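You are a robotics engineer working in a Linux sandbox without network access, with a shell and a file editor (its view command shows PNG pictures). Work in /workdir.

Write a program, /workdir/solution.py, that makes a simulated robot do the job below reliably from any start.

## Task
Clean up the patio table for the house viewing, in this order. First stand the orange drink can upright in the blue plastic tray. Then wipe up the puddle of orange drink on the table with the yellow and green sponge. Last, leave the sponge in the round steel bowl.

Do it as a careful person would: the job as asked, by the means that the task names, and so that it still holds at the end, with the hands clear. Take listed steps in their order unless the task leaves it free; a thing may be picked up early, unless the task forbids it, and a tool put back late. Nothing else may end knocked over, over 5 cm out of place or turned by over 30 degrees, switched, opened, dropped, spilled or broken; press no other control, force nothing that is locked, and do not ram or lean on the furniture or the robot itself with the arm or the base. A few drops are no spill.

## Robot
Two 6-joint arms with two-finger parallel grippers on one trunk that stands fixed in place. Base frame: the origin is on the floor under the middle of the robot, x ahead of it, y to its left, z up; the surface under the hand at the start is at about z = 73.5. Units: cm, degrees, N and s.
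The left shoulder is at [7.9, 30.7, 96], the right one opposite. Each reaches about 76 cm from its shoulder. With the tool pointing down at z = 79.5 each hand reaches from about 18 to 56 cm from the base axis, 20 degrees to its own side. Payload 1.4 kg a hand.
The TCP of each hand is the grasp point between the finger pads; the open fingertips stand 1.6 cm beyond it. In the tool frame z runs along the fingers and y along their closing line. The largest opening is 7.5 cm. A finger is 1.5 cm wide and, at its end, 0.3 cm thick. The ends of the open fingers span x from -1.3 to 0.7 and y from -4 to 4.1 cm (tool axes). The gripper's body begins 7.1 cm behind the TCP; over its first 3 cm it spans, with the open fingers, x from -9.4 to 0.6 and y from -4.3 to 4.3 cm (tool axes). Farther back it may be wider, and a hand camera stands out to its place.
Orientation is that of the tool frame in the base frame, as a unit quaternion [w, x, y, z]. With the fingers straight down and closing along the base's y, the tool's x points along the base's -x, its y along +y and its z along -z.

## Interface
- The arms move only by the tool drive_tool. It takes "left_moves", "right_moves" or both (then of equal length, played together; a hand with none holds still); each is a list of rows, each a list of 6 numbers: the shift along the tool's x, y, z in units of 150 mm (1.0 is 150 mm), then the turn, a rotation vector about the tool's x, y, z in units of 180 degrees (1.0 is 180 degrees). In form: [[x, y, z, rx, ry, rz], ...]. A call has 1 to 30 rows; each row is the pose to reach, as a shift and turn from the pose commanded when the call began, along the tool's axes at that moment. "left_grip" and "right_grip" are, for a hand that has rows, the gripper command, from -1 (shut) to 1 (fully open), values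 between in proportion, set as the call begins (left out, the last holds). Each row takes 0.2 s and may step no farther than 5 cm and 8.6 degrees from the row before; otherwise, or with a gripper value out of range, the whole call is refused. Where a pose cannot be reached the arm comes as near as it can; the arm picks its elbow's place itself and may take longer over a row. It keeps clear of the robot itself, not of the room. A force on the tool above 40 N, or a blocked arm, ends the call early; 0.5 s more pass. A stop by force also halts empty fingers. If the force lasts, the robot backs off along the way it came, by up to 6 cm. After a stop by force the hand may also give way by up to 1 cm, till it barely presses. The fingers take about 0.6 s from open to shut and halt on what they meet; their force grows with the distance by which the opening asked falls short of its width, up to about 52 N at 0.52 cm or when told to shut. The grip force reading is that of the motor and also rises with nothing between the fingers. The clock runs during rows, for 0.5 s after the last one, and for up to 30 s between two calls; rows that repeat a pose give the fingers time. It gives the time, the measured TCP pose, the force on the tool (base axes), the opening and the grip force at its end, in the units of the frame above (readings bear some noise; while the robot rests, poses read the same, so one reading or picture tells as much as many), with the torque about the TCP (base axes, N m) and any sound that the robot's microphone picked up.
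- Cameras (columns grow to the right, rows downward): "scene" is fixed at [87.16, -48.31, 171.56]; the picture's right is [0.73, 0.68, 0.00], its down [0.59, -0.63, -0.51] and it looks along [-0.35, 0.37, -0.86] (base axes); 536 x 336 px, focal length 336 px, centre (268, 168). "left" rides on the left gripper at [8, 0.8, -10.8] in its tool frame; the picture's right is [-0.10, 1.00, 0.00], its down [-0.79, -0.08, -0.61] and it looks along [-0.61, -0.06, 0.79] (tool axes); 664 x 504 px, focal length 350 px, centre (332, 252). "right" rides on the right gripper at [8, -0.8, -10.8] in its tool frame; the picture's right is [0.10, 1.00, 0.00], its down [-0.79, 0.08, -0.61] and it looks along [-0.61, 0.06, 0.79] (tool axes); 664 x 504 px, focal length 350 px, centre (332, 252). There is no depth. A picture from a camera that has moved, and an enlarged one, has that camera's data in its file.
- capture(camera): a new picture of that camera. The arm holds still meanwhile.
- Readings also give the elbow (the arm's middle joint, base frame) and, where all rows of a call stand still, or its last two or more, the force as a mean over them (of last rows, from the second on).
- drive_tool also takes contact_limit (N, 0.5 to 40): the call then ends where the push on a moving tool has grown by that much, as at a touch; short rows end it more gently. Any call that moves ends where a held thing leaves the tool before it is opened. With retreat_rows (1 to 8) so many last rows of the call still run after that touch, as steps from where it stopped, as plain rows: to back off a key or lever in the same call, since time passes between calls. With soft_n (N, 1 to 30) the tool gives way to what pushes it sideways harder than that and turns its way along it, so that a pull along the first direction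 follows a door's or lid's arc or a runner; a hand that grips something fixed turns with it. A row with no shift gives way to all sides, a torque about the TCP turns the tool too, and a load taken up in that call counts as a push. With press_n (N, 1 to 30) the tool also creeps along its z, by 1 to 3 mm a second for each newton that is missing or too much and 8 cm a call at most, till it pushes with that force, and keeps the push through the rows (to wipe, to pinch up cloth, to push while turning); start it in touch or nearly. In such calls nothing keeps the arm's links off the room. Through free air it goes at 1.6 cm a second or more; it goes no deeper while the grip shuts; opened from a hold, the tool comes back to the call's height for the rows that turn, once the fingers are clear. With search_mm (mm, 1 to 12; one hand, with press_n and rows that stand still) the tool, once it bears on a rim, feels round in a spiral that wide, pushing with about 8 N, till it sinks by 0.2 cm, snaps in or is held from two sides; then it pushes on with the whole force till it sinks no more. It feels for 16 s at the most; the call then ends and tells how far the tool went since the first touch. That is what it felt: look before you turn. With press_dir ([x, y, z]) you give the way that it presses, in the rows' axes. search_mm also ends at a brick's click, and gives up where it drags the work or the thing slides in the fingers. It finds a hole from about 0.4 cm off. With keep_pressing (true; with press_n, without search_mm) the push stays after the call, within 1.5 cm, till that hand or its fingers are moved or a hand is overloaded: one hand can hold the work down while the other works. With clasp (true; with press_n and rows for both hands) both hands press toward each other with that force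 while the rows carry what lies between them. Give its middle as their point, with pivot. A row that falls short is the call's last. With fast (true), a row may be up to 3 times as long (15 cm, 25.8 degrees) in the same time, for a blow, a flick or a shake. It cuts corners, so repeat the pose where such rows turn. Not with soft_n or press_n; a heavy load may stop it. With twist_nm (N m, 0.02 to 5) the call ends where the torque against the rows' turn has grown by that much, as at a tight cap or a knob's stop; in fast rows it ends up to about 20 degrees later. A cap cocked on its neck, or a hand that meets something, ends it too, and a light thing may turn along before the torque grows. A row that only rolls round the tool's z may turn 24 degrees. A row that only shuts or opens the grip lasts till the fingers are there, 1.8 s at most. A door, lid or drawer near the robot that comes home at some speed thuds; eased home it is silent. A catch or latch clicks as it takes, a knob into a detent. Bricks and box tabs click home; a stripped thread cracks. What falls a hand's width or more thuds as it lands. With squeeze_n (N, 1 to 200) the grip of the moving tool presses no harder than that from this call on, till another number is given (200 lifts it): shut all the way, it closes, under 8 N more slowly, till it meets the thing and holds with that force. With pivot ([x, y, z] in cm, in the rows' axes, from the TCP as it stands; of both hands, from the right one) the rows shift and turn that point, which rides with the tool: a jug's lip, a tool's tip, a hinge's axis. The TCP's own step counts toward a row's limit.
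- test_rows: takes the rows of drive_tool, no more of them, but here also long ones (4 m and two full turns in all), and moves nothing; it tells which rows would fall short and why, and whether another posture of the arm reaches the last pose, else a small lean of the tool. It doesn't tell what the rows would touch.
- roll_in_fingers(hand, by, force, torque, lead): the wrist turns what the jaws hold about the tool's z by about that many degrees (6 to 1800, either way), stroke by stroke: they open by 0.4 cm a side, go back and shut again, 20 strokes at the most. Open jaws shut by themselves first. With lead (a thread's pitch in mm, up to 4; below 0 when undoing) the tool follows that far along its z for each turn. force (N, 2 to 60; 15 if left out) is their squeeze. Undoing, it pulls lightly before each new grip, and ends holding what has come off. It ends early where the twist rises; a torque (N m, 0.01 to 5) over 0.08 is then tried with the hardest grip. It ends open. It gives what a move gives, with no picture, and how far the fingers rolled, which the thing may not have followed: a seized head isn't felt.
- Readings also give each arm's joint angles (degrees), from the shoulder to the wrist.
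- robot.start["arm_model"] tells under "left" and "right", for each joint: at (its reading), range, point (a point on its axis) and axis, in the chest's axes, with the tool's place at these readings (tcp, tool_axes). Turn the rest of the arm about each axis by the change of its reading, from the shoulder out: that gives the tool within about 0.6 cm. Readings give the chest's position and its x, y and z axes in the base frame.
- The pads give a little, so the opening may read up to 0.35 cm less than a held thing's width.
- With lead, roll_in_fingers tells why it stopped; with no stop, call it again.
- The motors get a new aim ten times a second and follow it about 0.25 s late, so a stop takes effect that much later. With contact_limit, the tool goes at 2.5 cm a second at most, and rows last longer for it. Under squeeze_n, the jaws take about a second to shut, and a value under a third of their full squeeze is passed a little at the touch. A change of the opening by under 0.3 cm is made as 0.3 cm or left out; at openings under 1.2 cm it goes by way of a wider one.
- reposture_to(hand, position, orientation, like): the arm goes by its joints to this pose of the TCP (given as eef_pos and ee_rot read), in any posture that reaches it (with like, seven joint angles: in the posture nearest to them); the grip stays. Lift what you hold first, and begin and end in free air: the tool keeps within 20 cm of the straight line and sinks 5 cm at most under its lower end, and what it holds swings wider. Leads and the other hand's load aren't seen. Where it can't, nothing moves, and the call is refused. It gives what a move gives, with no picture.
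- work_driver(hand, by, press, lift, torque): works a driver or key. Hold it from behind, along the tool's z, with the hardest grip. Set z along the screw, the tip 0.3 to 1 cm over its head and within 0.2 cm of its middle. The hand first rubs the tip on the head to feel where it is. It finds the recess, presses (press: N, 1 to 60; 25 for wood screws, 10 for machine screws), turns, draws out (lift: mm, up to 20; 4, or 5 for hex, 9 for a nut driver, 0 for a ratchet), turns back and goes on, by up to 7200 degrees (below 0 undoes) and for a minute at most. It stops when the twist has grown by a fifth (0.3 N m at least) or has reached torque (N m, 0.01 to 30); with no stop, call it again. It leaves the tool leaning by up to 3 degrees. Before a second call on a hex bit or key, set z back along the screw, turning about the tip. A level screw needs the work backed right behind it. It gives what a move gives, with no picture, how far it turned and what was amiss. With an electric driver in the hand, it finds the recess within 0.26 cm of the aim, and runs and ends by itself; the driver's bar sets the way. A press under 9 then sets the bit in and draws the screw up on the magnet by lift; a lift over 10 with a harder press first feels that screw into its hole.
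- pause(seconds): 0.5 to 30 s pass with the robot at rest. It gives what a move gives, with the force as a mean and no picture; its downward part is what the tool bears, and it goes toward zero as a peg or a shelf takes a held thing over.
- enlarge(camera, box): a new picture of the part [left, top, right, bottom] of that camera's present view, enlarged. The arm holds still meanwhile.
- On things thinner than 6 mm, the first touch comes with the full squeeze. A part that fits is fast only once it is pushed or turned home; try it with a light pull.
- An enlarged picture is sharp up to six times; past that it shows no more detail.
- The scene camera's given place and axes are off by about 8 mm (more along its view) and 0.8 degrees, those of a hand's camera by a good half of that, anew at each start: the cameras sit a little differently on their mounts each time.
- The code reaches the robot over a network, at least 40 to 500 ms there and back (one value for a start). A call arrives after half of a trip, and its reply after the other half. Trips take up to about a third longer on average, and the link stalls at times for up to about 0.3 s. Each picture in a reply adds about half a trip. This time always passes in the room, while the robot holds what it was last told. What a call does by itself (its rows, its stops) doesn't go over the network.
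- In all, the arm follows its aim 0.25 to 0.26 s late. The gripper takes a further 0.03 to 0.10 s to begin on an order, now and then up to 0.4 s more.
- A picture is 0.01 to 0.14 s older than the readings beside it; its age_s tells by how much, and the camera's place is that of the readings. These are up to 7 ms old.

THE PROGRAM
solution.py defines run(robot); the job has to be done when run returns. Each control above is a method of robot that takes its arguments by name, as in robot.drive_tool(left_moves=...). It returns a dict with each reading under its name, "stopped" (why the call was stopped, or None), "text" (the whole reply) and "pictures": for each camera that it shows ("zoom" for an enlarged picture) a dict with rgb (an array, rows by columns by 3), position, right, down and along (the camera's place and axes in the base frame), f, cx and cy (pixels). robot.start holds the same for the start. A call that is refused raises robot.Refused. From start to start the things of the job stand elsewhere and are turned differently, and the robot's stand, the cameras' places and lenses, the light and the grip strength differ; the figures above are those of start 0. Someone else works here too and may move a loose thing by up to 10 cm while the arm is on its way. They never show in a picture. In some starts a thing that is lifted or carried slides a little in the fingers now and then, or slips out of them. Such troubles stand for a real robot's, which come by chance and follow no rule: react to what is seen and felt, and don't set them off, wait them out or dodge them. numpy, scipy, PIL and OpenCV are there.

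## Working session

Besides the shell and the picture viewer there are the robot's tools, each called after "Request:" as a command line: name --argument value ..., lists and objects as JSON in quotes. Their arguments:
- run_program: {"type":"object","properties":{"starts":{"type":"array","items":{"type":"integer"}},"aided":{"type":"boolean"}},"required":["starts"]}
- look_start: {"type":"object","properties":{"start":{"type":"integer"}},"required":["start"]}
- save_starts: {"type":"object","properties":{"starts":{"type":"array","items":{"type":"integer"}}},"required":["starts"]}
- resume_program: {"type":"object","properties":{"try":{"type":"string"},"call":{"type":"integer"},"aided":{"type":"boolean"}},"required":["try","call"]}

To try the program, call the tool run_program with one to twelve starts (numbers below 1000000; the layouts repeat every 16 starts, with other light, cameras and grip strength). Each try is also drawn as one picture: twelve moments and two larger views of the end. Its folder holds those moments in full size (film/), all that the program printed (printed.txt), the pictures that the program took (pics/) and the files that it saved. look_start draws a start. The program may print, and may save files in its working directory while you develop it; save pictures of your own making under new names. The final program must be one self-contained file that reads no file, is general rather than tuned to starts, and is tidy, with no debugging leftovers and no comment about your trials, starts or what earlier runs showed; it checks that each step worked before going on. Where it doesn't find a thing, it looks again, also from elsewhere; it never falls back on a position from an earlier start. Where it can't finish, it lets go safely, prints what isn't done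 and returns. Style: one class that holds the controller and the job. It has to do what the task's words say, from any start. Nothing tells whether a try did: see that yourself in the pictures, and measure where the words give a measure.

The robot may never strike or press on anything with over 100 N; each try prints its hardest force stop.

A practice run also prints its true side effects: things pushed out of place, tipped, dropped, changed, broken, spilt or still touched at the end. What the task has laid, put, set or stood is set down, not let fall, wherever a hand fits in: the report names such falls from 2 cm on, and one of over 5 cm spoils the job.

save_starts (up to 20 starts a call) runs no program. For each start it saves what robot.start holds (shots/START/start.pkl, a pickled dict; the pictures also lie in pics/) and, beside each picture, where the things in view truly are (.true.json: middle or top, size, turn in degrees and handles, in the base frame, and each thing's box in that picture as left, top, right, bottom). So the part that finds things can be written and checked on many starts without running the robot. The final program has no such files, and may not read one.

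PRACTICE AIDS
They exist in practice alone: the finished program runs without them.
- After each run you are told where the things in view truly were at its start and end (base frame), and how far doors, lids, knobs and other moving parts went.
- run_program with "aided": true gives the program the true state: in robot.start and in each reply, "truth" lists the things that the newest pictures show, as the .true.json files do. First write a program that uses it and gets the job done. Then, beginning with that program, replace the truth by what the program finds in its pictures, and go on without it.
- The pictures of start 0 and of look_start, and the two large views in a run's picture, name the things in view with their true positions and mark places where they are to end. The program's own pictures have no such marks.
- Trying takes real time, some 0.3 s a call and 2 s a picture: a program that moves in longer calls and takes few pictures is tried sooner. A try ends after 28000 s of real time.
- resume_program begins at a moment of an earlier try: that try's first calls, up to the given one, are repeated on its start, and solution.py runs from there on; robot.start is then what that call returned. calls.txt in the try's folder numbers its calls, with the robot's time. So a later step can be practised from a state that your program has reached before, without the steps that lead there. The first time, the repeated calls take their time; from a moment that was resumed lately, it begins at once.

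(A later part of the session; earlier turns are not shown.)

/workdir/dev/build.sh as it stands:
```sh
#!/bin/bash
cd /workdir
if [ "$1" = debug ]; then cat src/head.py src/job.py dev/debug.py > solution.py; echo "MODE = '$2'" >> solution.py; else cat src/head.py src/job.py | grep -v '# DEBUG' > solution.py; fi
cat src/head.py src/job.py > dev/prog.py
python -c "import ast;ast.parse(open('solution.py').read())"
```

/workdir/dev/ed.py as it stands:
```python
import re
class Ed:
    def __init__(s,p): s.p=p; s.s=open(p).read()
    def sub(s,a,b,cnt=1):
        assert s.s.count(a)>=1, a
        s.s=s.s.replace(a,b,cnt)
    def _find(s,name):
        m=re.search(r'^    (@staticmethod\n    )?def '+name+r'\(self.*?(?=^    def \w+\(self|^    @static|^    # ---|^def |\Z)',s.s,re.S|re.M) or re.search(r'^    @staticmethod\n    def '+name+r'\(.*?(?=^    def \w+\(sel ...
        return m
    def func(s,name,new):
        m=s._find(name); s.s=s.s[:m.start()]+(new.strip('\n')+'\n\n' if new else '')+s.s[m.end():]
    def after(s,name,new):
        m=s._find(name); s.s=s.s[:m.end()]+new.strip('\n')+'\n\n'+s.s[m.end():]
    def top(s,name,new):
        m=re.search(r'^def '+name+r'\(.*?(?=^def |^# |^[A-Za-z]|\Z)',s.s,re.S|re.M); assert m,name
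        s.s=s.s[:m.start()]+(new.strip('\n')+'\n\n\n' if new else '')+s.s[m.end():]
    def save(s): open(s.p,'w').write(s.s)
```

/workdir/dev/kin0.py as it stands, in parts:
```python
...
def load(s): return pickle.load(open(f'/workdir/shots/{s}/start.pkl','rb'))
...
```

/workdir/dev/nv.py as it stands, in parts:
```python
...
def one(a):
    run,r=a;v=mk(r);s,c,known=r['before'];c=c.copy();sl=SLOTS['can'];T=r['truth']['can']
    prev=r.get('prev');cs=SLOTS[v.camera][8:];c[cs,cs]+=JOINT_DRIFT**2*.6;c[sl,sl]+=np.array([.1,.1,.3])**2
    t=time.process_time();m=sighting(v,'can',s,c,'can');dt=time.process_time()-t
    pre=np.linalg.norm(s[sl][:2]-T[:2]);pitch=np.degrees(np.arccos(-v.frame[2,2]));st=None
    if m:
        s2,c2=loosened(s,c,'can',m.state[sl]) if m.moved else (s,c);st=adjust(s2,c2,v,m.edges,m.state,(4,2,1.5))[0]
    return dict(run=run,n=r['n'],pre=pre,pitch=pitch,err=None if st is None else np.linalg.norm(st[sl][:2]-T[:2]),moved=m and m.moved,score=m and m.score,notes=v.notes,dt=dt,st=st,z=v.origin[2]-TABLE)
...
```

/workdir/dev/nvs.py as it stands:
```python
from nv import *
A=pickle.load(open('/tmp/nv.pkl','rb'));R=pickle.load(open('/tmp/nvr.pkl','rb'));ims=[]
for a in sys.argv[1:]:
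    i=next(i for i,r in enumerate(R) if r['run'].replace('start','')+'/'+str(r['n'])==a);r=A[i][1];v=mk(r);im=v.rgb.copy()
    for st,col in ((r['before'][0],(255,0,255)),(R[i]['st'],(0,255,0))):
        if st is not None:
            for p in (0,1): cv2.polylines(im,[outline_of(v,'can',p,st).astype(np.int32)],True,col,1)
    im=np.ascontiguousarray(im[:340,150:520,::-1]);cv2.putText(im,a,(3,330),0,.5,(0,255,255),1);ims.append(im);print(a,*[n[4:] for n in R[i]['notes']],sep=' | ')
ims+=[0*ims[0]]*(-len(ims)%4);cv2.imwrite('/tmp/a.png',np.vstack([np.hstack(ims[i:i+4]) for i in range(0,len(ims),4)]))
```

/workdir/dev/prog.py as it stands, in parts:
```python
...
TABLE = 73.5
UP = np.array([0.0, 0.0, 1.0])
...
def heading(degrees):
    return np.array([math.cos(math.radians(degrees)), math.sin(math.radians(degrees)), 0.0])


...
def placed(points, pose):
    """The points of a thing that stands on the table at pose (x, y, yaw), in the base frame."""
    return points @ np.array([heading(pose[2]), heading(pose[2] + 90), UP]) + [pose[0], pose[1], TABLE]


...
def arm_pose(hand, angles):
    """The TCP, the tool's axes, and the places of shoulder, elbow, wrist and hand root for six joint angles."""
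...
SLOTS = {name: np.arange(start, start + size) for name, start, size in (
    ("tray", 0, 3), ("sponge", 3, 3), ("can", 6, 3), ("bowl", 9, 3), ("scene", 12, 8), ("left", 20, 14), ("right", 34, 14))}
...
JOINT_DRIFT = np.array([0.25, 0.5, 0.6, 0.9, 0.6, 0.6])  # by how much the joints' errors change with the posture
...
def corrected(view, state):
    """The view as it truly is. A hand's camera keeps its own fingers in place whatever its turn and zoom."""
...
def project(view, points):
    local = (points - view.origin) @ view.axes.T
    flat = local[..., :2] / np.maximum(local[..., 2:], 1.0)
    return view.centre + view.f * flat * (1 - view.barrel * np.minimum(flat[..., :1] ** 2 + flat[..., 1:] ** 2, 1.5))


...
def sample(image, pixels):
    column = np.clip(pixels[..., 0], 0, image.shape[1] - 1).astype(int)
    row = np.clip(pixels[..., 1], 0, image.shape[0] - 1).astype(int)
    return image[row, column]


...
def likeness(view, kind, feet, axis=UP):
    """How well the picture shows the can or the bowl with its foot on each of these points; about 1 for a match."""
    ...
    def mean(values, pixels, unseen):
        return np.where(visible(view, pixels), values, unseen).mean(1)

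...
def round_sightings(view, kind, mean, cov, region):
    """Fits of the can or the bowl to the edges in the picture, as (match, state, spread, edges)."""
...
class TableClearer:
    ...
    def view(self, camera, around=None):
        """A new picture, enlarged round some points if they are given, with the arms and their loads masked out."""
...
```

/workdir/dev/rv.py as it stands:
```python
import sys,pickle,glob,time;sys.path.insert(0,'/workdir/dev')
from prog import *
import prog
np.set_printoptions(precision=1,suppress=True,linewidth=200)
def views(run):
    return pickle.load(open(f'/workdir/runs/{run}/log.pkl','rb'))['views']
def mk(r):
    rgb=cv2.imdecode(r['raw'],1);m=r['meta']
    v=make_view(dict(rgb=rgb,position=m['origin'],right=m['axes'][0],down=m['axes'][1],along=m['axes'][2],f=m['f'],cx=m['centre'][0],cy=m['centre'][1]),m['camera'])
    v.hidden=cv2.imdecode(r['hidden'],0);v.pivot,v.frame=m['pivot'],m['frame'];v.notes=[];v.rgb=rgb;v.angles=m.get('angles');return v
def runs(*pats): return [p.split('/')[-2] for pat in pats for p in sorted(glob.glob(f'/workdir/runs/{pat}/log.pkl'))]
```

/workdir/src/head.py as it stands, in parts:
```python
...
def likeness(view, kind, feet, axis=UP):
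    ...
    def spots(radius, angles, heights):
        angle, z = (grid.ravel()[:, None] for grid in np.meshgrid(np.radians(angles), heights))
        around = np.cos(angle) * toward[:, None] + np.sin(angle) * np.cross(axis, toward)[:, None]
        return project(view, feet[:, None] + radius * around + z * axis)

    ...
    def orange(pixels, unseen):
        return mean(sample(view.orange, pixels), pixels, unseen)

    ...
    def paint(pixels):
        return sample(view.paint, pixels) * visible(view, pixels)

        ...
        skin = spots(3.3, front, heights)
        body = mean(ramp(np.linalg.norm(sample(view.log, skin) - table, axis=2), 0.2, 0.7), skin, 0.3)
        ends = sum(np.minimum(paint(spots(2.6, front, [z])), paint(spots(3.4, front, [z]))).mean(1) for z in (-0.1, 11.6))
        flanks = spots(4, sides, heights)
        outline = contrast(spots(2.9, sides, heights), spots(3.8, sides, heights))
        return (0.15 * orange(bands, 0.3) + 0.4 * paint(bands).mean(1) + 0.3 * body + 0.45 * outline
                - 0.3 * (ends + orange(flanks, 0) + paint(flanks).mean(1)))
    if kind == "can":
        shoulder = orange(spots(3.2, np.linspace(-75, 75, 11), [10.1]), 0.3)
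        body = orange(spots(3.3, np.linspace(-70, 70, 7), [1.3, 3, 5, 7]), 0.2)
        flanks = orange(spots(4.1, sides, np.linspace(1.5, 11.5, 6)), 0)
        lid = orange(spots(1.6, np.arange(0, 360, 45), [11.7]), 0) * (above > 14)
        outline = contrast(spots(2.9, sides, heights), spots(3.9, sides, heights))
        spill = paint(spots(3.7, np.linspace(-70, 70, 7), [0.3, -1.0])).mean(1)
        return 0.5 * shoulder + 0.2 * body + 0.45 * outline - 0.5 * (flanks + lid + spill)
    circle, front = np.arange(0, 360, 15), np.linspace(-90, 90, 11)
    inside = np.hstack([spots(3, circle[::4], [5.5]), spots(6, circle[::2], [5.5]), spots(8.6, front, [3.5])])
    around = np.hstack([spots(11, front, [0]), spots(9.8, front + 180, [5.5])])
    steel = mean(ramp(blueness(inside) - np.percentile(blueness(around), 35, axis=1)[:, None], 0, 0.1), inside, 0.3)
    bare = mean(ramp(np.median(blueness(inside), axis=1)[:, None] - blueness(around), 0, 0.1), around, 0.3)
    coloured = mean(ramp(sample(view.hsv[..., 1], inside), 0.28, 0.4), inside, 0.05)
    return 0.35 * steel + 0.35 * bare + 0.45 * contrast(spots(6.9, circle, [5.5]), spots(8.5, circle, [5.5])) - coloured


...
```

View /tmp/a.png

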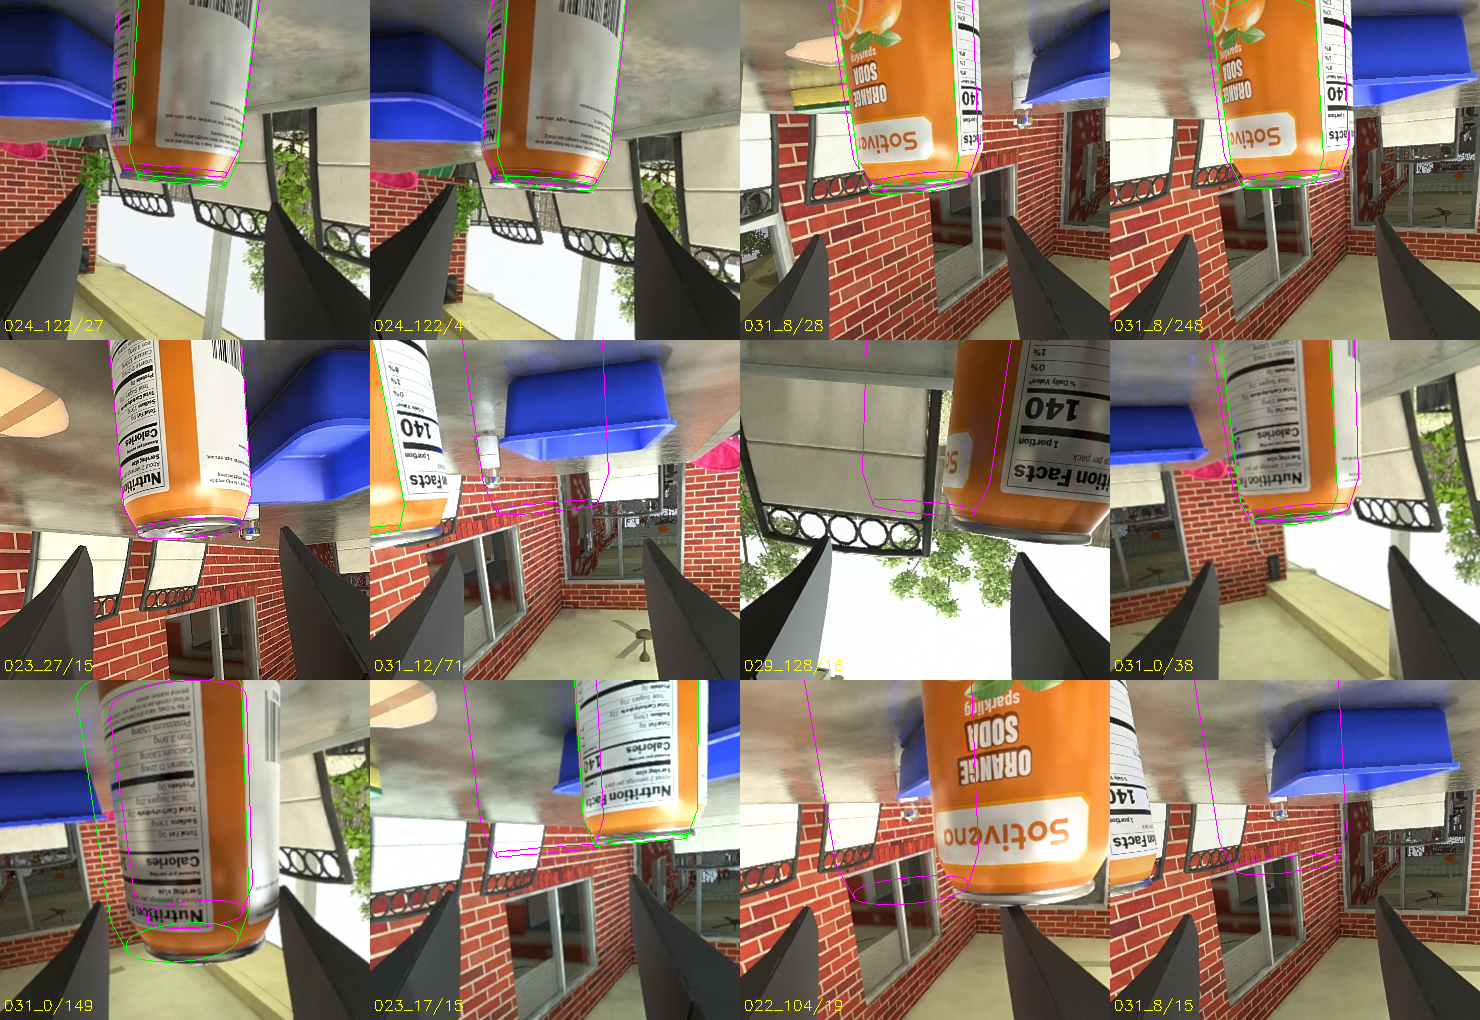

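```bash
cd /workdir/dev; cat > nv2.py <<'EOF'
# all hypotheses of each near view with their features
from nv import *
def feats(a):
    run,r=a;v=mk(r);s,c,known=r['before'];c=c.copy();sl=SLOTS['can'];T=r['truth']['can']
    cs=SLOTS[v.camera][8:];c[cs,cs]+=JOINT_DRIFT**2*.6;c[sl,sl]+=np.array([.1,.1,.3])**2
    region=lambda p:np.linalg.norm(p[...,:2]-s[sl][:2],axis=-1)<17
    H=list(round_sightings(v,'can',s,c,region));out=[]
    for m,st,sp,ed in H:
        cv=corrected(v,st);foot=placed(np.zeros(3),st[sl]);t=cv.origin-foot;t[2]=0;t/=np.linalg.norm(t);u=np.cross(UP,t)
        def P(rad,ang,z):
            a=np.radians(np.atleast_1d(ang))[:,None];return project(cv,foot+rad*(np.cos(a)*t+np.sin(a)*u)+z*UP)
        f={}
        for z,rad in ((9.7,3.3),(10.1,3.2),(10.4,3.1),(10.7,3.0),(11,2.85)):
            px=P(rad,np.linspace(-70,70,11),z);f[f'in{z}']=sample(v.orange,px).mean()
            f[f'out{z}']=max(np.mean([sample(v.paint,P(rad+d,sg,z)) for d in (.35,.55)]) for sg in (-85,85))
            f[f'oo{z}']=max(np.mean([sample(v.orange,P(rad+d,sg,z)) for d in (.35,.55)]) for sg in (-85,85))
        out.append(dict(run=run,n=r['n'],m=m,alike=likeness(cv,'can',foot[None])[0],err=np.linalg.norm(st[sl][:2]-T[:2]),z=v.origin[2]-TABLE,**f))
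    return out
if __name__=='__main__':
    cv2.setNumThreads(1);A=pickle.load(open('/tmp/nv.pkl','rb'))
    with Pool(2) as p: R=sum(p.map(feats,A,4),[])
    pickle.dump(R,open('/tmp/nv2.pkl','wb'))
    for lo,hi in ((0,12.5),(12.5,30)):
        T=[r for r in R if r['err']<1.5 and lo<r['z']<hi and r['m']>.5];F=[r for r in R if r['err']>2.3 and r['m']>.62 and lo<r['z']<hi];print('z',lo,hi,len(T),len(F))
        for k in R[0]:
            if k not in ('run','n','err','z'): print(f'{k:8s}',np.percentile([r[k] for r in T],[5,25,50,75,95]).round(2).tolist(),np.percentile([r[k] for r in F],[5,25,50,75,95]).round(2).tolist())
EOF
OMP_NUM_THREADS=1 python nv2.py
```

```text
z 0 12.5 475 163
m        [0.58, 0.69, 0.78, 0.84, 0.94] [0.63, 0.66, 0.7, 0.76, 0.84]
alike    [0.52, 0.72, 0.8, 0.86, 0.96] [0.71, 0.79, 0.84, 0.89, 0.99]
in9.7    [0.06, 0.1, 0.18, 0.25, 0.69] [0.18, 0.32, 0.59, 0.87, 0.97]
out9.7   [0.0, 0.0, 0.0, 0.0, 0.2] [0.0, 0.0, 0.0, 0.06, 1.0]
oo9.7    [0.0, 0.0, 0.0, 0.1, 0.48] [0.0, 0.0, 0.28, 0.64, 1.0]
in10.1   [0.16, 0.66, 0.76, 0.86, 0.93] [0.6, 0.82, 0.91, 0.97, 1.0]
out10.1  [0.0, 0.0, 0.0, 0.0, 0.17] [0.0, 0.0, 0.21, 1.0, 1.0]
oo10.1   [0.0, 0.0, 0.0, 0.06, 0.55] [0.0, 0.15, 0.7, 1.0, 1.0]
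in10.4   [0.53, 0.72, 0.81, 0.89, 0.97] [0.49, 0.86, 0.91, 0.98, 1.0]
out10.4  [0.0, 0.0, 0.0, 0.0, 0.31] [0.0, 0.0, 0.37, 1.0, 1.0]
oo10.4   [0.0, 0.0, 0.0, 0.26, 0.78] [0.0, 0.35, 0.88, 1.0, 1.0]
in10.7   [0.18, 0.69, 0.79, 0.89, 0.98] [0.24, 0.77, 0.89, 0.97, 1.0]
out10.7  [0.0, 0.0, 0.0, 0.01, 0.37] [0.0, 0.0, 0.55, 1.0, 1.0]
oo10.7   [0.0, 0.0, 0.0, 0.29, 0.76] [0.0, 0.37, 0.93, 1.0, 1.0]
in11     [0.0, 0.11, 0.33, 0.63, 0.98] [0.0, 0.06, 0.55, 0.95, 1.0]
out11    [0.0, 0.0, 0.0, 0.13, 0.47] [0.0, 0.0, 0.21, 1.0, 1.0]
oo11     [0.0, 0.0, 0.0, 0.46, 0.85] [0.0, 0.16, 0.75, 1.0, 1.0]
z 12.5 30 293 49
m        [0.67, 0.8, 0.89, 0.93, 1.0] [0.63, 0.67, 0.71, 0.76, 0.89]
alike    [0.59, 0.8, 0.91, 0.95, 1.04] [0.66, 0.73, 0.77, 0.84, 0.97]
in9.7    [0.09, 0.1, 0.18, 0.22, 0.54] [0.18, 0.44, 0.76, 0.9, 1.0]
out9.7   [0.0, 0.0, 0.0, 0.0, 0.0] [0.0, 0.0, 0.0, 0.89, 1.0]
oo9.7    [0.0, 0.0, 0.0, 0.0, 0.31] [0.0, 0.05, 0.45, 1.0, 1.0]
in10.1   [0.29, 0.67, 0.83, 0.91, 0.99] [0.21, 0.64, 0.85, 0.94, 1.0]
out10.1  [0.0, 0.0, 0.0, 0.0, 0.0] [0.0, 0.0, 0.0, 1.0, 1.0]
oo10.1   [0.0, 0.0, 0.0, 0.01, 0.38] [0.0, 0.12, 0.59, 1.0, 1.0]
in10.4   [0.66, 0.83, 0.87, 0.92, 0.99] [0.44, 0.7, 0.8, 0.91, 1.0]
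out10.4  [0.0, 0.0, 0.0, 0.0, 0.01] [0.0, 0.0, 0.0, 1.0, 1.0]
oo10.4   [0.0, 0.0, 0.0, 0.0, 0.38] [0.0, 0.09, 0.34, 1.0, 1.0]
in10.7   [0.58, 0.79, 0.85, 0.91, 0.98] [0.21, 0.74, 0.87, 0.93, 0.98]
out10.7  [0.0, 0.0, 0.0, 0.0, 0.0] [0.0, 0.0, 0.0, 0.69, 1.0]
oo10.7   [0.0, 0.0, 0.0, 0.03, 0.36] [0.0, 0.03, 0.37, 1.0, 1.0]
in11     [0.08, 0.76, 0.86, 0.91, 0.96] [0.0, 0.05, 0.71, 0.84, 0.97]
out11    [0.0, 0.0, 0.0, 0.0, 0.0] [0.0, 0.0, 0.0, 0.0, 0.49]
oo11     [0.0, 0.0, 0.0, 0.08, 0.37] [0.0, 0.0, 0.15, 0.26, 0.95]
```

```bash
cd /workdir/dev; cat > e_.py <<'EOF'
from ed import Ed
e=Ed('../src/head.py')
e.sub('''        shoulder = orange(spots(3.2, np.linspace(-75, 75, 11), [10.1]), 0.3)
''','''        shoulder = orange(spots(3.1, np.linspace(-75, 75, 11), [10.35]), 0.3)
''')
e.sub('''        return 0.5 * shoulder + 0.2 * body + 0.45 * outline - 0.5 * (flanks + lid + spill)
''','''        beside = [spots(3.6 + np.linalg.norm(view.origin - feet[0]) / view.f, [side], [10.1, 10.5]) for side in sides]
        wider = np.maximum(*(orange(pixels, 0) + paint(pixels).mean(1) for pixels in beside))
        return 0.5 * shoulder + 0.2 * body + 0.45 * outline - 0.5 * (flanks + lid + spill) - 0.25 * wider
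''')
e.save()
EOF
python e_.py; ./build.sh debug; OMP_NUM_THREADS=1 python nv.py | grep -v 'z2[0-9]'
```

```text
p<52 84 / 100 err [0.5 1.4 1.7] score [1.04, 1.14, 1.27] false moved 0 truly moved 9 dt 0.3
p>52 175 / 180 err [0.8 1.4 6.6] score [0.95, 1.0, 1.17] false moved 10 truly moved 7 dt 0.29
022_start103 19 p42 z16 pre4.3 None None
022_start104 19 p72 z8 pre4.4 None None
023_start17 15 p61 z11 pre5.4 2.9 0.99
024_start122 43 p66 z14 pre2.7 2.1 1.03
029_start128 16 p70 z10 pre6.6 6.6 0.98
031_start0 14 p71 z10 pre0.4 5.5 0.98
031_start0 50 p71 z9 pre0.7 5.3 0.94
031_start0 74 p71 z9 pre0.7 5.1 1.01
031_start0 111 p70 z10 pre0.7 5.0 0.97
031_start0 123 p70 z10 pre0.6 4.5 0.97
031_start0 135 p69 z10 pre0.6 3.9 0.98
031_start0 149 p71 z6 pre0.9 None None
031_start0 163 p71 z6 pre0.9 None None
031_start0 175 p69 z10 pre0.7 2.6 0.96
031_start0 177 p72 z6 pre0.7 3.0 0.93
031_start0 202 p69 z10 pre0.7 2.4 1.01
031_start0 204 p72 z7 pre0.7 2.5 0.97
031_start12 71 p69 z10 pre8.1 None None
031_start8 15 p72 z9 pre10.2 None None
```

```bash
cd /workdir/dev; python nvs.py 031_0/14 031_0/50 031_0/111 031_0/149 031_0/175 031_0/177 031_0/204 029_128/16 | cut -c1-330
```

```text
031_0/14 | m0.75 a0.96 st0.6 sh0.92 mv1 sc0.98 [66.9  6.1 34.3] | m0.76 a0.93 st0.6 sh0.92 mv1 sc0.98 [66.9  6.1 32.7] | m0.51 a0.88 st4.0 sh1.02 mv1 sc0.67 [69.8  5.3 25.3] | m0.62 a0.88 st0.4 sh0.60 mv0 sc0.97 [60.3  8.2 21.8] | m0.57 a0.66 st0.4 sh0.57 mv1 sc0.67 [59.4  8.3 21. ]
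031_0/50 | m0.59 a0.81 st0.0 sh0.61 mv0 sc0.92 [ 60.4   7.9 -24.4] | m0.72 a0.93 st0.4 sh0.90 mv1 sc0.94 [ 66.2   6.3 -27.2] | m0.61 a0.57 st3.1 sh1.02 mv1 sc0.65 [ 68.1   5.5 -35.1] | m0.61 a0.81 st0.0 sh0.60 mv0 sc0.94 [ 60.3   8.  -22.8]
031_0/111 | m0.75 a0.93 st1.1 sh0.92 mv1 sc0.97 [ 65.8   5.7 -33. ] | m0.76 a0.93 st1.1 sh0.92 mv1 sc0.97 [ 65.8   5.6 -40.3] | m0.72 a0.84 st2.7 sh0.98 mv1 sc0.88 [ 65.7   5.8 -30.2] | m0.58 a0.79 st0.7 sh0.67 mv0 sc0.89 [ 60.3   7.3 -35.4] | m0.58 a0.74 st2.7 sh1.00 mv1 sc0.70 [ 74.6   3.1 -26.6]
031_0/149 | m0.37 a0.80 st3.3 sh1.01 mv1 sc0.50 [ 59.2   9.6 178.2] | m0.53 a0.82 st2.3 sh1.00 mv1 sc0.68 [ 58.9   9.7 146.3] | m0.53 a0.83 st2.5 sh1.01 mv1 sc0.69 [ 59.    8.8 173.8] | m0.72 a0.74 st0.9 sh0.96 mv1 sc0.86 [ 58.4   9.  174.6] | m0.55 a0.79 st0.6 sh0.88 mv1 sc0.71 [ 61.2  13.  181.3] | m0.54 a0.76 st0.2 sh0.97 mv1
031_0/175 | m0.73 a0.93 st1.9 sh0.89 mv1 sc0.94 [ 63.6   6.7 200. ] | m0.72 a0.98 st1.8 sh0.89 mv1 sc0.94 [ 63.7   6.6 210. ] | m0.74 a0.98 st1.8 sh0.88 mv1 sc0.96 [ 63.7   6.7 214.1] | m0.68 a0.89 st4.8 sh0.94 mv1 sc0.84 [ 63.2   6.8 221.9] | m0.56 a0.88 st2.1 sh0.66 mv1 sc0.74 [ 58.8   8.1 200.2] | m0.53 a0.72 st2.4 sh0.97 mv1
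031_0/177 | m0.67 a0.88 st0.3 sh0.91 mv1 sc0.87 [ 58.1   8.7 196.9] | m0.50 a0.91 st1.2 sh1.00 mv1 sc0.70 [ 59.3   9.5 165.4] | m0.71 a0.95 st0.4 sh0.94 mv1 sc0.93 [ 58.4   8.6 191.8] | m0.70 a0.95 st0.6 sh0.95 mv1 sc0.92 [ 58.4   8.6 210.6] | m0.57 a0.76 st0.4 sh0.85 mv1 sc0.71 [ 60.7  13.1 174.6] | m0.52 a0.76 st8.6 sh0.93 mv1
031_0/204 | m0.42 a0.74 st3.8 sh0.59 mv1 sc0.53 [58.9  4.6  5.3] | m0.67 a0.88 st0.1 sh0.86 mv1 sc0.87 [61.1  3.4 70.1] | m0.73 a0.97 st0.1 sh0.91 mv1 sc0.97 [61.7  3.2  1.7] | m0.71 a0.94 st0.2 sh0.92 mv1 sc0.94 [61.6  3.2 17.5] | m0.68 a0.76 st0.0 sh0.87 mv1 sc0.84 [61.1  3.5  9.6] | m0.56 a0.79 st1.4 sh1.01 mv0 sc0.86 [64.8  
029_128/16 | m0.64 a0.88 st1.3 sh1.02 mv0 sc0.98 [72.2 20.4 -8.6] | m0.60 a0.78 st0.2 sh0.44 mv1 sc0.76 [56.7  9.5 -3.9] | m0.63 a0.94 st1.5 sh0.96 mv1 sc0.84 [ 71.3  19.3 -15.1]
```

View /tmp/a.png

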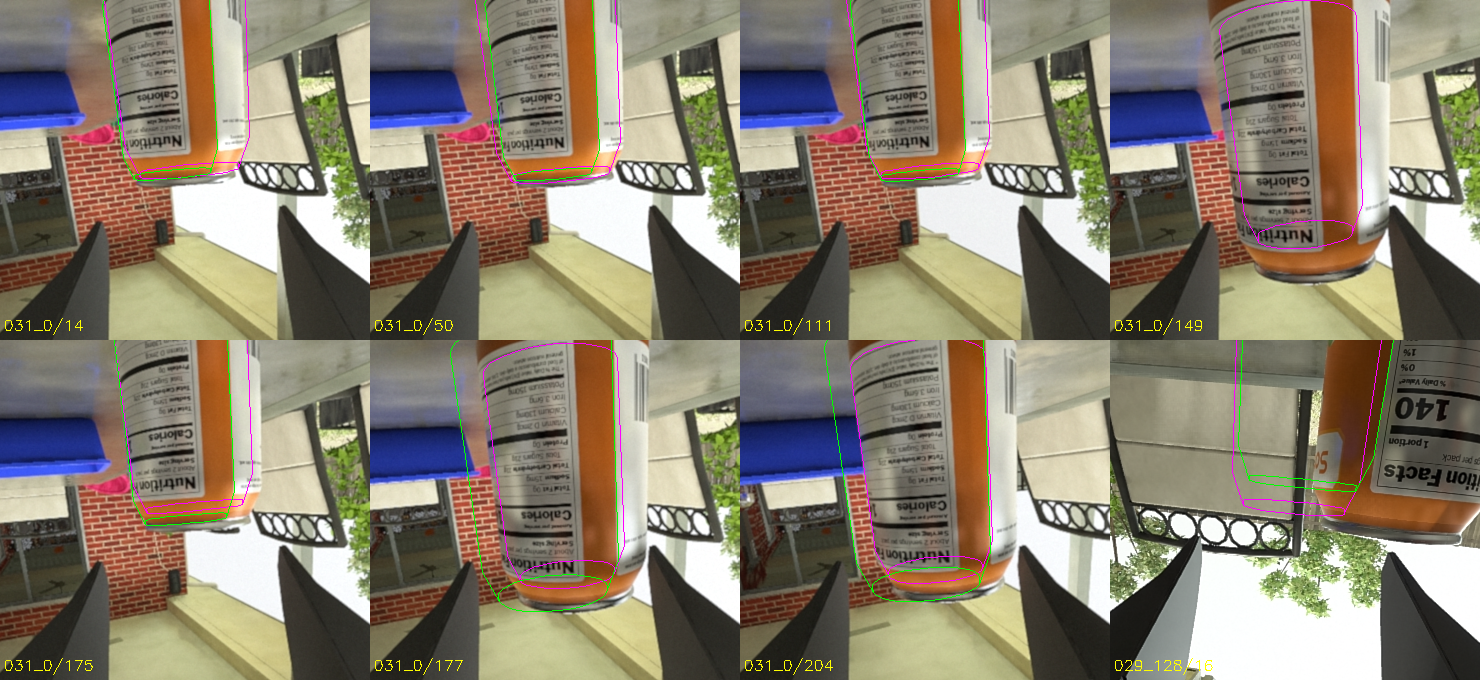

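```bash
cd /workdir; grep -E 'LOOK left' runs/031_start0/out.txt | sed -E 's/ +/ /g; s/\[ /[/g; s/ \]/]/g; s/(bowl|tray|sponge):[^ ]* [^ ]* [^ ]* [^ ]* //g; s/LOOK left [0-9.]+s//' | cut -c1-150 | awk 'NR%2==1 || NR<8'
```

```text
 7  can:[62.6 9.5 1.8]e[0.4 0.7] cam [0.1 0.1 0. -0. -0. -0. 0.3 -2.3 -0.1 -0.2 -0.6 1. 0.8 2.4]
 12  can:[62.4 9.1 26.]e[0.2 0.3] cam [0.1 0.1 0.1 -0. -0. -0.1 0.5 -2.2 0.2 -0.3 -0.5 1.5 -0.1 3.4]
 14  can:[62.2 9.2 22.4]e[0. 0.4] cam [0. -0.4 0.1 0.1 -0. 0.2 0.2 -2.4 1.3 1.1 -2.9 3. 1.2 3.9]
 16  can:[62.6 9.4 8.6]e[0.4 0.6] cam [-0. -0.1 0.1 0. -0. 0.1 0.4 -2.3 0.9 0.9 -1. 0.8 -0. 4.2]
 36  can:[61.6 8.6 -33.5]e[0.2 0.6] cam [-0. -0.2 0.1 0. -0. 0.1 0. -2.2 1.3 -0.3 -1.3 2.9 -1.2 4.2]
 38  can:[66. 6.1 -33.5]e[4.6 -1.9] cam [-0. -0.2 0.1 0. -0. 0. -0. -2.2 1.3 0.1 -0.9 3.3 -1.3 3.9]
 43  can:[61.7 8.6 -37.5]e[0.3 0.6] cam [0. -0.2 0.1 0. -0. 0. 0.2 -1.8 1. 0.1 -1.5 2. -0.1 4.]
 50  can:[61.7 8.6 -22.5]e[0.3 0.6] cam [0. -0.1 0.1 0. -0. -0. 0.2 -1.8 1.5 -0.7 -0. 2.5 0.2 4.4]
 72  can:[61.8 8.3 -11.8]e[0.2 0.6] cam [0. -0.2 0.1 0. -0. -0. 0.2 -1.8 1.1 -0.7 -0.2 2. -0.8 3.9]
 79  can:[62.2 8.2 -114.1]e[0.6 0.5] cam [0.1 0.3 0.1 -0. -0. -0.4 0.6 -1.5 0.7 -1.6 1.5 -0.2 0.2 3.8]
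 86  can:[61.9 8.2 -107.]e[0.3 0.5] cam [0. 0.2 0.1 -0. -0. -0.3 0.5 -1.5 1.3 0.5 -0.1 0.5 0.6 4.3]
104  can:[61.7 8.2 -38.7]e[0.5 0.5] cam [-0. 0.2 0.1 -0. -0. -0.3 0.6 -1.4 0.9 -0. -0.7 1. -0. 4.1]
111  can:[65.8 5.6 -45.6]e[4.6 -2.1] cam [-0. 0.2 0.1 -0. -0. -0.3 0.5 -1.4 1.1 -0.1 -0. 1.6 -1. 4.]
121  can:[61.5 8.2 158.8]e[0.3 0.5] cam [-0. 0.5 0.1 -0.1 -0. -0.5 0.5 -1.2 0.8 -0.7 1. 0.1 -0.7 4.2]
128  can:[61.7 8.1 235.3]e[0.5 0.4] cam [0. 0.7 0.1 -0.1 -0. -0.7 0.6 -1.1 0.5 -1.4 2.2 -1.5 0.2 3.7]
135  can:[64.9 5.9 228.6]e[3.7 -1.8] cam [0. 0.7 0.1 -0.1 -0. -0.8 0.5 -1.1 0.5 -0.6 2.6 -1. -0.3 3.8]
145  can:[61.9 8.3 165.5]e[0.7 0.6] cam [0.2 1. 0.2 -0.1 -0.1 -0.8 -0.1 -0.7 0.8 -4.7 8.2 -5.6 -0.2 3.5]
149  cam [0.2 1. 0.2 -0.1 -0.1 -0.8 -0.1 -0.7 1.2 -4.2 9.5 -4.2 0.6 3.5]
159  can:[61.5 8.4 178.4]e[0.3 0.8] cam [0.2 1.2 0.2 -0.1 -0.1 -0.8 -0.7 -0.4 0.5 -4.1 8.5 -6.2 0.7 4.4]
163  cam [0.2 1.2 0.2 -0.1 -0.1 -0.8 -0.7 -0.4 0.8 -4.5 10.4 -5.3 1.6 4.1]
173  can:[61.4 8.3 215.2]e[0.2 0.7] cam [0.2 1.2 0.3 -0.1 -0.1 -1. -0.5 -0.5 0.6 -1.8 4.5 -3.6 0.3 3.8]
177  can:[61.2 8.2 225.5]e[-0. 0.6] cam [0.2 1.1 0.3 -0.1 -0.1 -1. -0.5 -0.5 1.2 -1.8 6.1 -2.1 1. 3.6]
199  can:[64.2 2.6 10.1]e[0.4 0.6] cam [0.2 1.2 0.3 -0.2 -0.1 -1. -0.5 -0.4 1. -1.2 4. -3.2 -0.3 3.7]
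204  can:[64.3 2.5 4.]e[0.5 0.5] cam [0.2 1.2 0.3 -0.2 -0.1 -1.1 -0.5 -0.4 1.3 -1.7 6.7 -2.4 0.4 3.3]
```

```bash
cd /workdir/dev; cat > nv3.py <<'EOF'
# simulate a moved can: shift the prior, see what the near view makes of it
from nv import *
def sim(a):
    i,(run,r)=a;rng=np.random.default_rng(i);T=r['truth']['can'];s,c,k=r['before'];sl=SLOTS['can'];out=[]
    if np.linalg.norm(s[sl][:2]-T[:2])>1.6 or run=='031_start0' and r['n']>140 or r['meta']['origin'][2]-TABLE>20: return out
    for _ in range(3):
        s2=s.copy();d=rng.uniform(2,8);s2[sl]+=d*heading(rng.uniform(0,360));o=one((run,{**r,'before':(s2,c,k)}))
        out.append((run,r['n'],o['z'],d,None if o['st'] is None else np.linalg.norm((o['st']-s)[sl][:2]),None if o['st'] is None else np.linalg.norm((o['st']-s2)[sl][:2]),o['score']))
    return out
if __name__=='__main__':
    cv2.setNumThreads(1);A=pickle.load(open('/tmp/nv.pkl','rb'))
    with Pool(2) as p: R=sum(p.map(sim,list(enumerate(A)),4),[])
    for lo,hi in ((0,9),(9,13),(13,20)):
        a=[r for r in R if lo<r[2]<hi];print('z',lo,hi,len(a),'right',sum(r[4] is not None and r[4]<1.6 for r in a),'none',sum(r[4] is None for r in a),'wrong+flagged',sum(r[4] is not None and r[4]>=1.6 and r[5]>1.5 for r in a),'DANGER',[(r[0][:3]+r[0][9:],r[1],round(r[3],1),round(r[4],1),round(r[6],2)) for r in a if r[4] is not None and r[4]>=1.6 and r[5]<=1.5])
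EOF
OMP_NUM_THREADS=1 python nv3.py | sed 's/np.float64//g'
```

```text
z 0 9 255 right 174 none 55 wrong+flagged 7 DANGER [('02183', 16, 2.5, (2.0), (1.24)), ('02183', 16, 2.6, (2.4), (1.3)), ('02184', 30, 2.3, (2.1), (1.22)), ('022104', 34, 2.7, (2.6), (1.24)), ('02316', 15, 2.3, (2.1), (1.08)), ('02316', 15, 2.8, (2.4), (0.96)), ('02317', 31, 2.6, (2.4), (1.17)), ('02319', 17, 2.8, (2.4), (1.33)), ('02613', 18, 3.2, (3.0), (1.03)), ('0280', 17, 2.6, (2.1), (1.27)), ('029131', 17, 2.0, (1.7), (1.3)), ('0300', 45, 2.0, (1.7), (1.26)), ('03011', 88, 2.6, (2.8), (0.91)), ('0310', 16, 2.5, (2.4), (0.97)), ('03112', 226, 2.7, (2.6), (1.15)), ('0313', 15, 3.7, (3.5), (0.89)), ('0313', 17, 2.4, (2.1), (1.27)), ('0313', 66, 4.5, (4.5), (1.08)), ('0313', 223, 5.3, (5.2), (1.06))]
z 9 13 231 right 96 none 24 wrong+flagged 79 DANGER [('02317', 29, 2.0, (2.0), (1.03)), ('02320', 17, 6.1, (6.3), (1.14)), ('02328', 17, 2.1, (1.9), (1.4)), ('024106', 28, 4.6, (4.5), (1.12)), ('024122', 27, 3.4, (3.4), (1.08)), ('024124', 18, 2.5, (2.2), (1.17)), ('024124', 22, 3.5, (3.0), (1.21)), ('024124', 22, 3.9, (3.7), (1.2)), ('0261', 15, 2.3, (2.2), (0.93)), ('02613', 16, 4.6, (4.5), (0.98)), ('0268', 15, 2.4, (2.2), (1.12)), ('0268', 15, 2.5, (2.2), (1.13)), ('0280', 41, 2.7, (2.4), (1.03)), ('0281', 15, 5.3, (5.3), (1.05)), ('02811', 15, 2.7, (2.4), (1.07)), ('0288', 16, 2.4, (2.1), (1.15)), ('0288', 16, 3.8, (3.6), (1.26)), ('03012', 15, 3.0, (2.9), (1.24)), ('03012', 97, 5.4, (5.3), (0.91)), ('03012', 97, 2.7, (2.5), (1.09)), ('0308', 16, 2.8, (2.9), (1.24)), ('0308', 130, 2.1, (1.9), (1.21)), ('0310', 14, 6.7, (6.5), (1.15)), ('0310', 74, 3.9, (3.9), (1.16)), ('0310', 135, 3.2, (3.1), (1.04)), ('03112', 15, 4.1, (3.7), (1.18)), ('03112', 43, 3.3, (3.2), (1.16)), ('03112', 196, 2.0, (2.0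), (1.2)), ('0313', 195, 2.3, (2.1), (1.02)), ('0313', 247, 2.1, (1.9), (1.02)), ('0318', 28, 3.9, (4.0), (1.25)), ('0318', 222, 4.8, (4.9), (1.17))]
z 13 20 219 right 202 none 2 wrong+flagged 0 DANGER [('02195', 31, 2.5, (2.2), (1.16)), ('02321', 48, 2.6, (2.2), (0.92)), ('024114', 15, 2.3, (1.8), (1.31)), ('024122', 41, 3.6, (3.6), (1.1)), ('024122', 41, 3.3, (3.3), (1.11)), ('02622', 17, 2.2, (1.9), (1.21)), ('0287', 46, 2.0, (1.7), (1.17)), ('0287', 46, 2.4, (2.2), (1.09)), ('0287', 46, 2.7, (2.5), (1.15)), ('029133', 15, 2.1, (1.8), (1.27)), ('029135', 30, 2.0, (1.7), (1.26)), ('029140', 15, 2.7, (2.8), (1.22)), ('029140', 15, 4.3, (4.0), (1.23)), ('0306', 18, 2.1, (1.8), (1.26)), ('0309', 19, 2.2, (2.0), (1.26))]
```

```bash
cd /workdir/dev; cat > nv3.py <<'EOF'
# simulate a moved can: shift the prior, see what the near view makes of it (relative to the tool)
from nv import *
def rel(r,st):
    h=r['meta']['camera'];t,R,_=arm_pose(h,r['meta']['angles']+st[SLOTS[h]][8:]);return (placed(8*UP,st[SLOTS['can']])-t)@R
def sim(a):
    i,(run,r)=a;rng=np.random.default_rng(i);T=r['truth']['can'];s,c,k=r['before'];sl=SLOTS['can'];out=[]
    if np.linalg.norm(s[sl][:2]-T[:2])>1.6 or run=='031_start0' and r['n']>140 or r['meta']['pivot'][2]-TABLE>13.3: return out
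    ref=rel(r,r['after'][0])
    for j in range(4):
        s2=s.copy();d=rng.uniform(2,8)*(j>0);s2[sl]+=d*heading(rng.uniform(0,360));o=one((run,{**r,'before':(s2,c,k)}));st=o['st']
        out.append((run,r['n'],o['pitch'],d,None if st is None else np.linalg.norm((rel(r,st)-ref)*[.5,1.5,.5]),None if st is None else np.linalg.norm((st-s2)[sl][:2]),o['score']))
    return out
if __name__=='__main__':
    cv2.setNumThreads(1);A=pickle.load(open('/tmp/nv.pkl','rb'))
    with Pool(2) as p: R=sum(p.map(sim,list(enumerate(A)),4),[])
    for lo,hi in ((0,52),(52,90)):
      for mv in (0,1):
        a=[r for r in R if lo<r[2]<hi and (r[3]>0)==mv];print('pitch',lo,hi,'moved',mv,len(a),'right',sum(r[4] is not None and r[4]<.8 for r in a),'none',sum(r[4] is None for r in a),'wrong+flagged',sum(r[4] is not None and r[4]>=.8 and r[5]>1.5 for r in a),'DANGER',[f'{r[0][:4]}{r[0][9:]}/{r[1]} d{r[3]:.1f} e{r[4]:.1f} s{r[6]:.2f}' for r in a if r[4] is not None and r[4]>=.8 and r[5]<=1.5])
EOF
OMP_NUM_THREADS=1 python nv3.py
```

```text
pitch 0 52 moved 0 48 right 48 none 0 wrong+flagged 0 DANGER []
pitch 0 52 moved 1 144 right 142 none 2 wrong+flagged 0 DANGER []
pitch 52 90 moved 0 92 right 91 none 0 wrong+flagged 0 DANGER ['023_27/15 d0.0 e6.5 s1.07']
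pitch 52 90 moved 1 276 right 227 none 36 wrong+flagged 11 DANGER ['031_3/15 d3.7 e2.4 s0.89', '031_3/291 d3.3 e1.8 s1.04']
```

```bash
cd /workdir; for s in 0 8 3; do grep -B4 -A3 '^SLIP (5.75' runs/031_start$s/out.txt | grep -E '^ *[0-9]+ t' | sed -E 's/ dq \[[^]]*\]//; s/ err \[[^]]*\]//; s/ +/ /g' | cut -c1-150; echo; done
```

```text
210 t474 l cycle/seize_can/take/slide at [65.4 2.1 87.1] g 5.7 0.1 Fz -0.3 held [-1. -1.1 -7.8] 0.0
213 t478 l _slip/recover/let_go at [65.4 2.1 87.2] g 5.7 0.1 Fz 0.6
214 t479 l recover/let_go/set_fingers at [65.4 2.1 87.2] g 7.5 0.1 Fz -0.5
215 t481 l _slip/recover/slide at [59.2 5.1 90.6] g 7.5 0.0 Fz -2.3

126 t246 l _slip/cycle/slide at [57.3 14.4 90.3] g 5.73 0.1 Fz -0.3 held [ -0.3 -0.1 -11. ] 0.0
129 t249 l _slip/recover/let_go at [57.3 14.4 90.3] g 5.73 0.0 Fz -0.5
130 t250 l recover/let_go/set_fingers at [57.3 14.4 90.3] g 7.5 0.0 Fz -0.2
131 t256 l _slip/recover/rest at [25.2 37.8 98.1] g 7.5 0.0 Fz 1.5

 48 t95 r cycle/seize_can/take/slide at [53.3 0.5 85.7] g 5.88 0.3 Fz -1.2 held [-0.8 -0.3 -6.4] 0.0
 51 t98 r _slip/recover/let_go at [53.2 0.4 85.6] g 5.88 0.0 Fz 0.2
 52 t99 r recover/let_go/set_fingers at [53.2 0.4 85.6] g 7.46 0.1 Fz -0.5
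 53 t102 r _slip/recover/slide at [51.5 -6.1 89.3] g 7.46 0.0 Fz -2.5
100 t200 r _slip/cycle/slide at [57.8 -1.3 87.5] g 5.67 0.0 Fz -1.3 held [-3. 0.5 -8.2] 0.0
103 t203 r _slip/recover/let_go at [57.7 -1.2 87.3] g 5.67 0.0 Fz 0.1
104 t204 r recover/let_go/set_fingers at [57.7 -1.2 87.3] g 7.46 0.1 Fz -0.1
105 t207 r _slip/recover/slide at [54.7 -7.4 90.7] g 7.46 0.0 Fz -1.3
```

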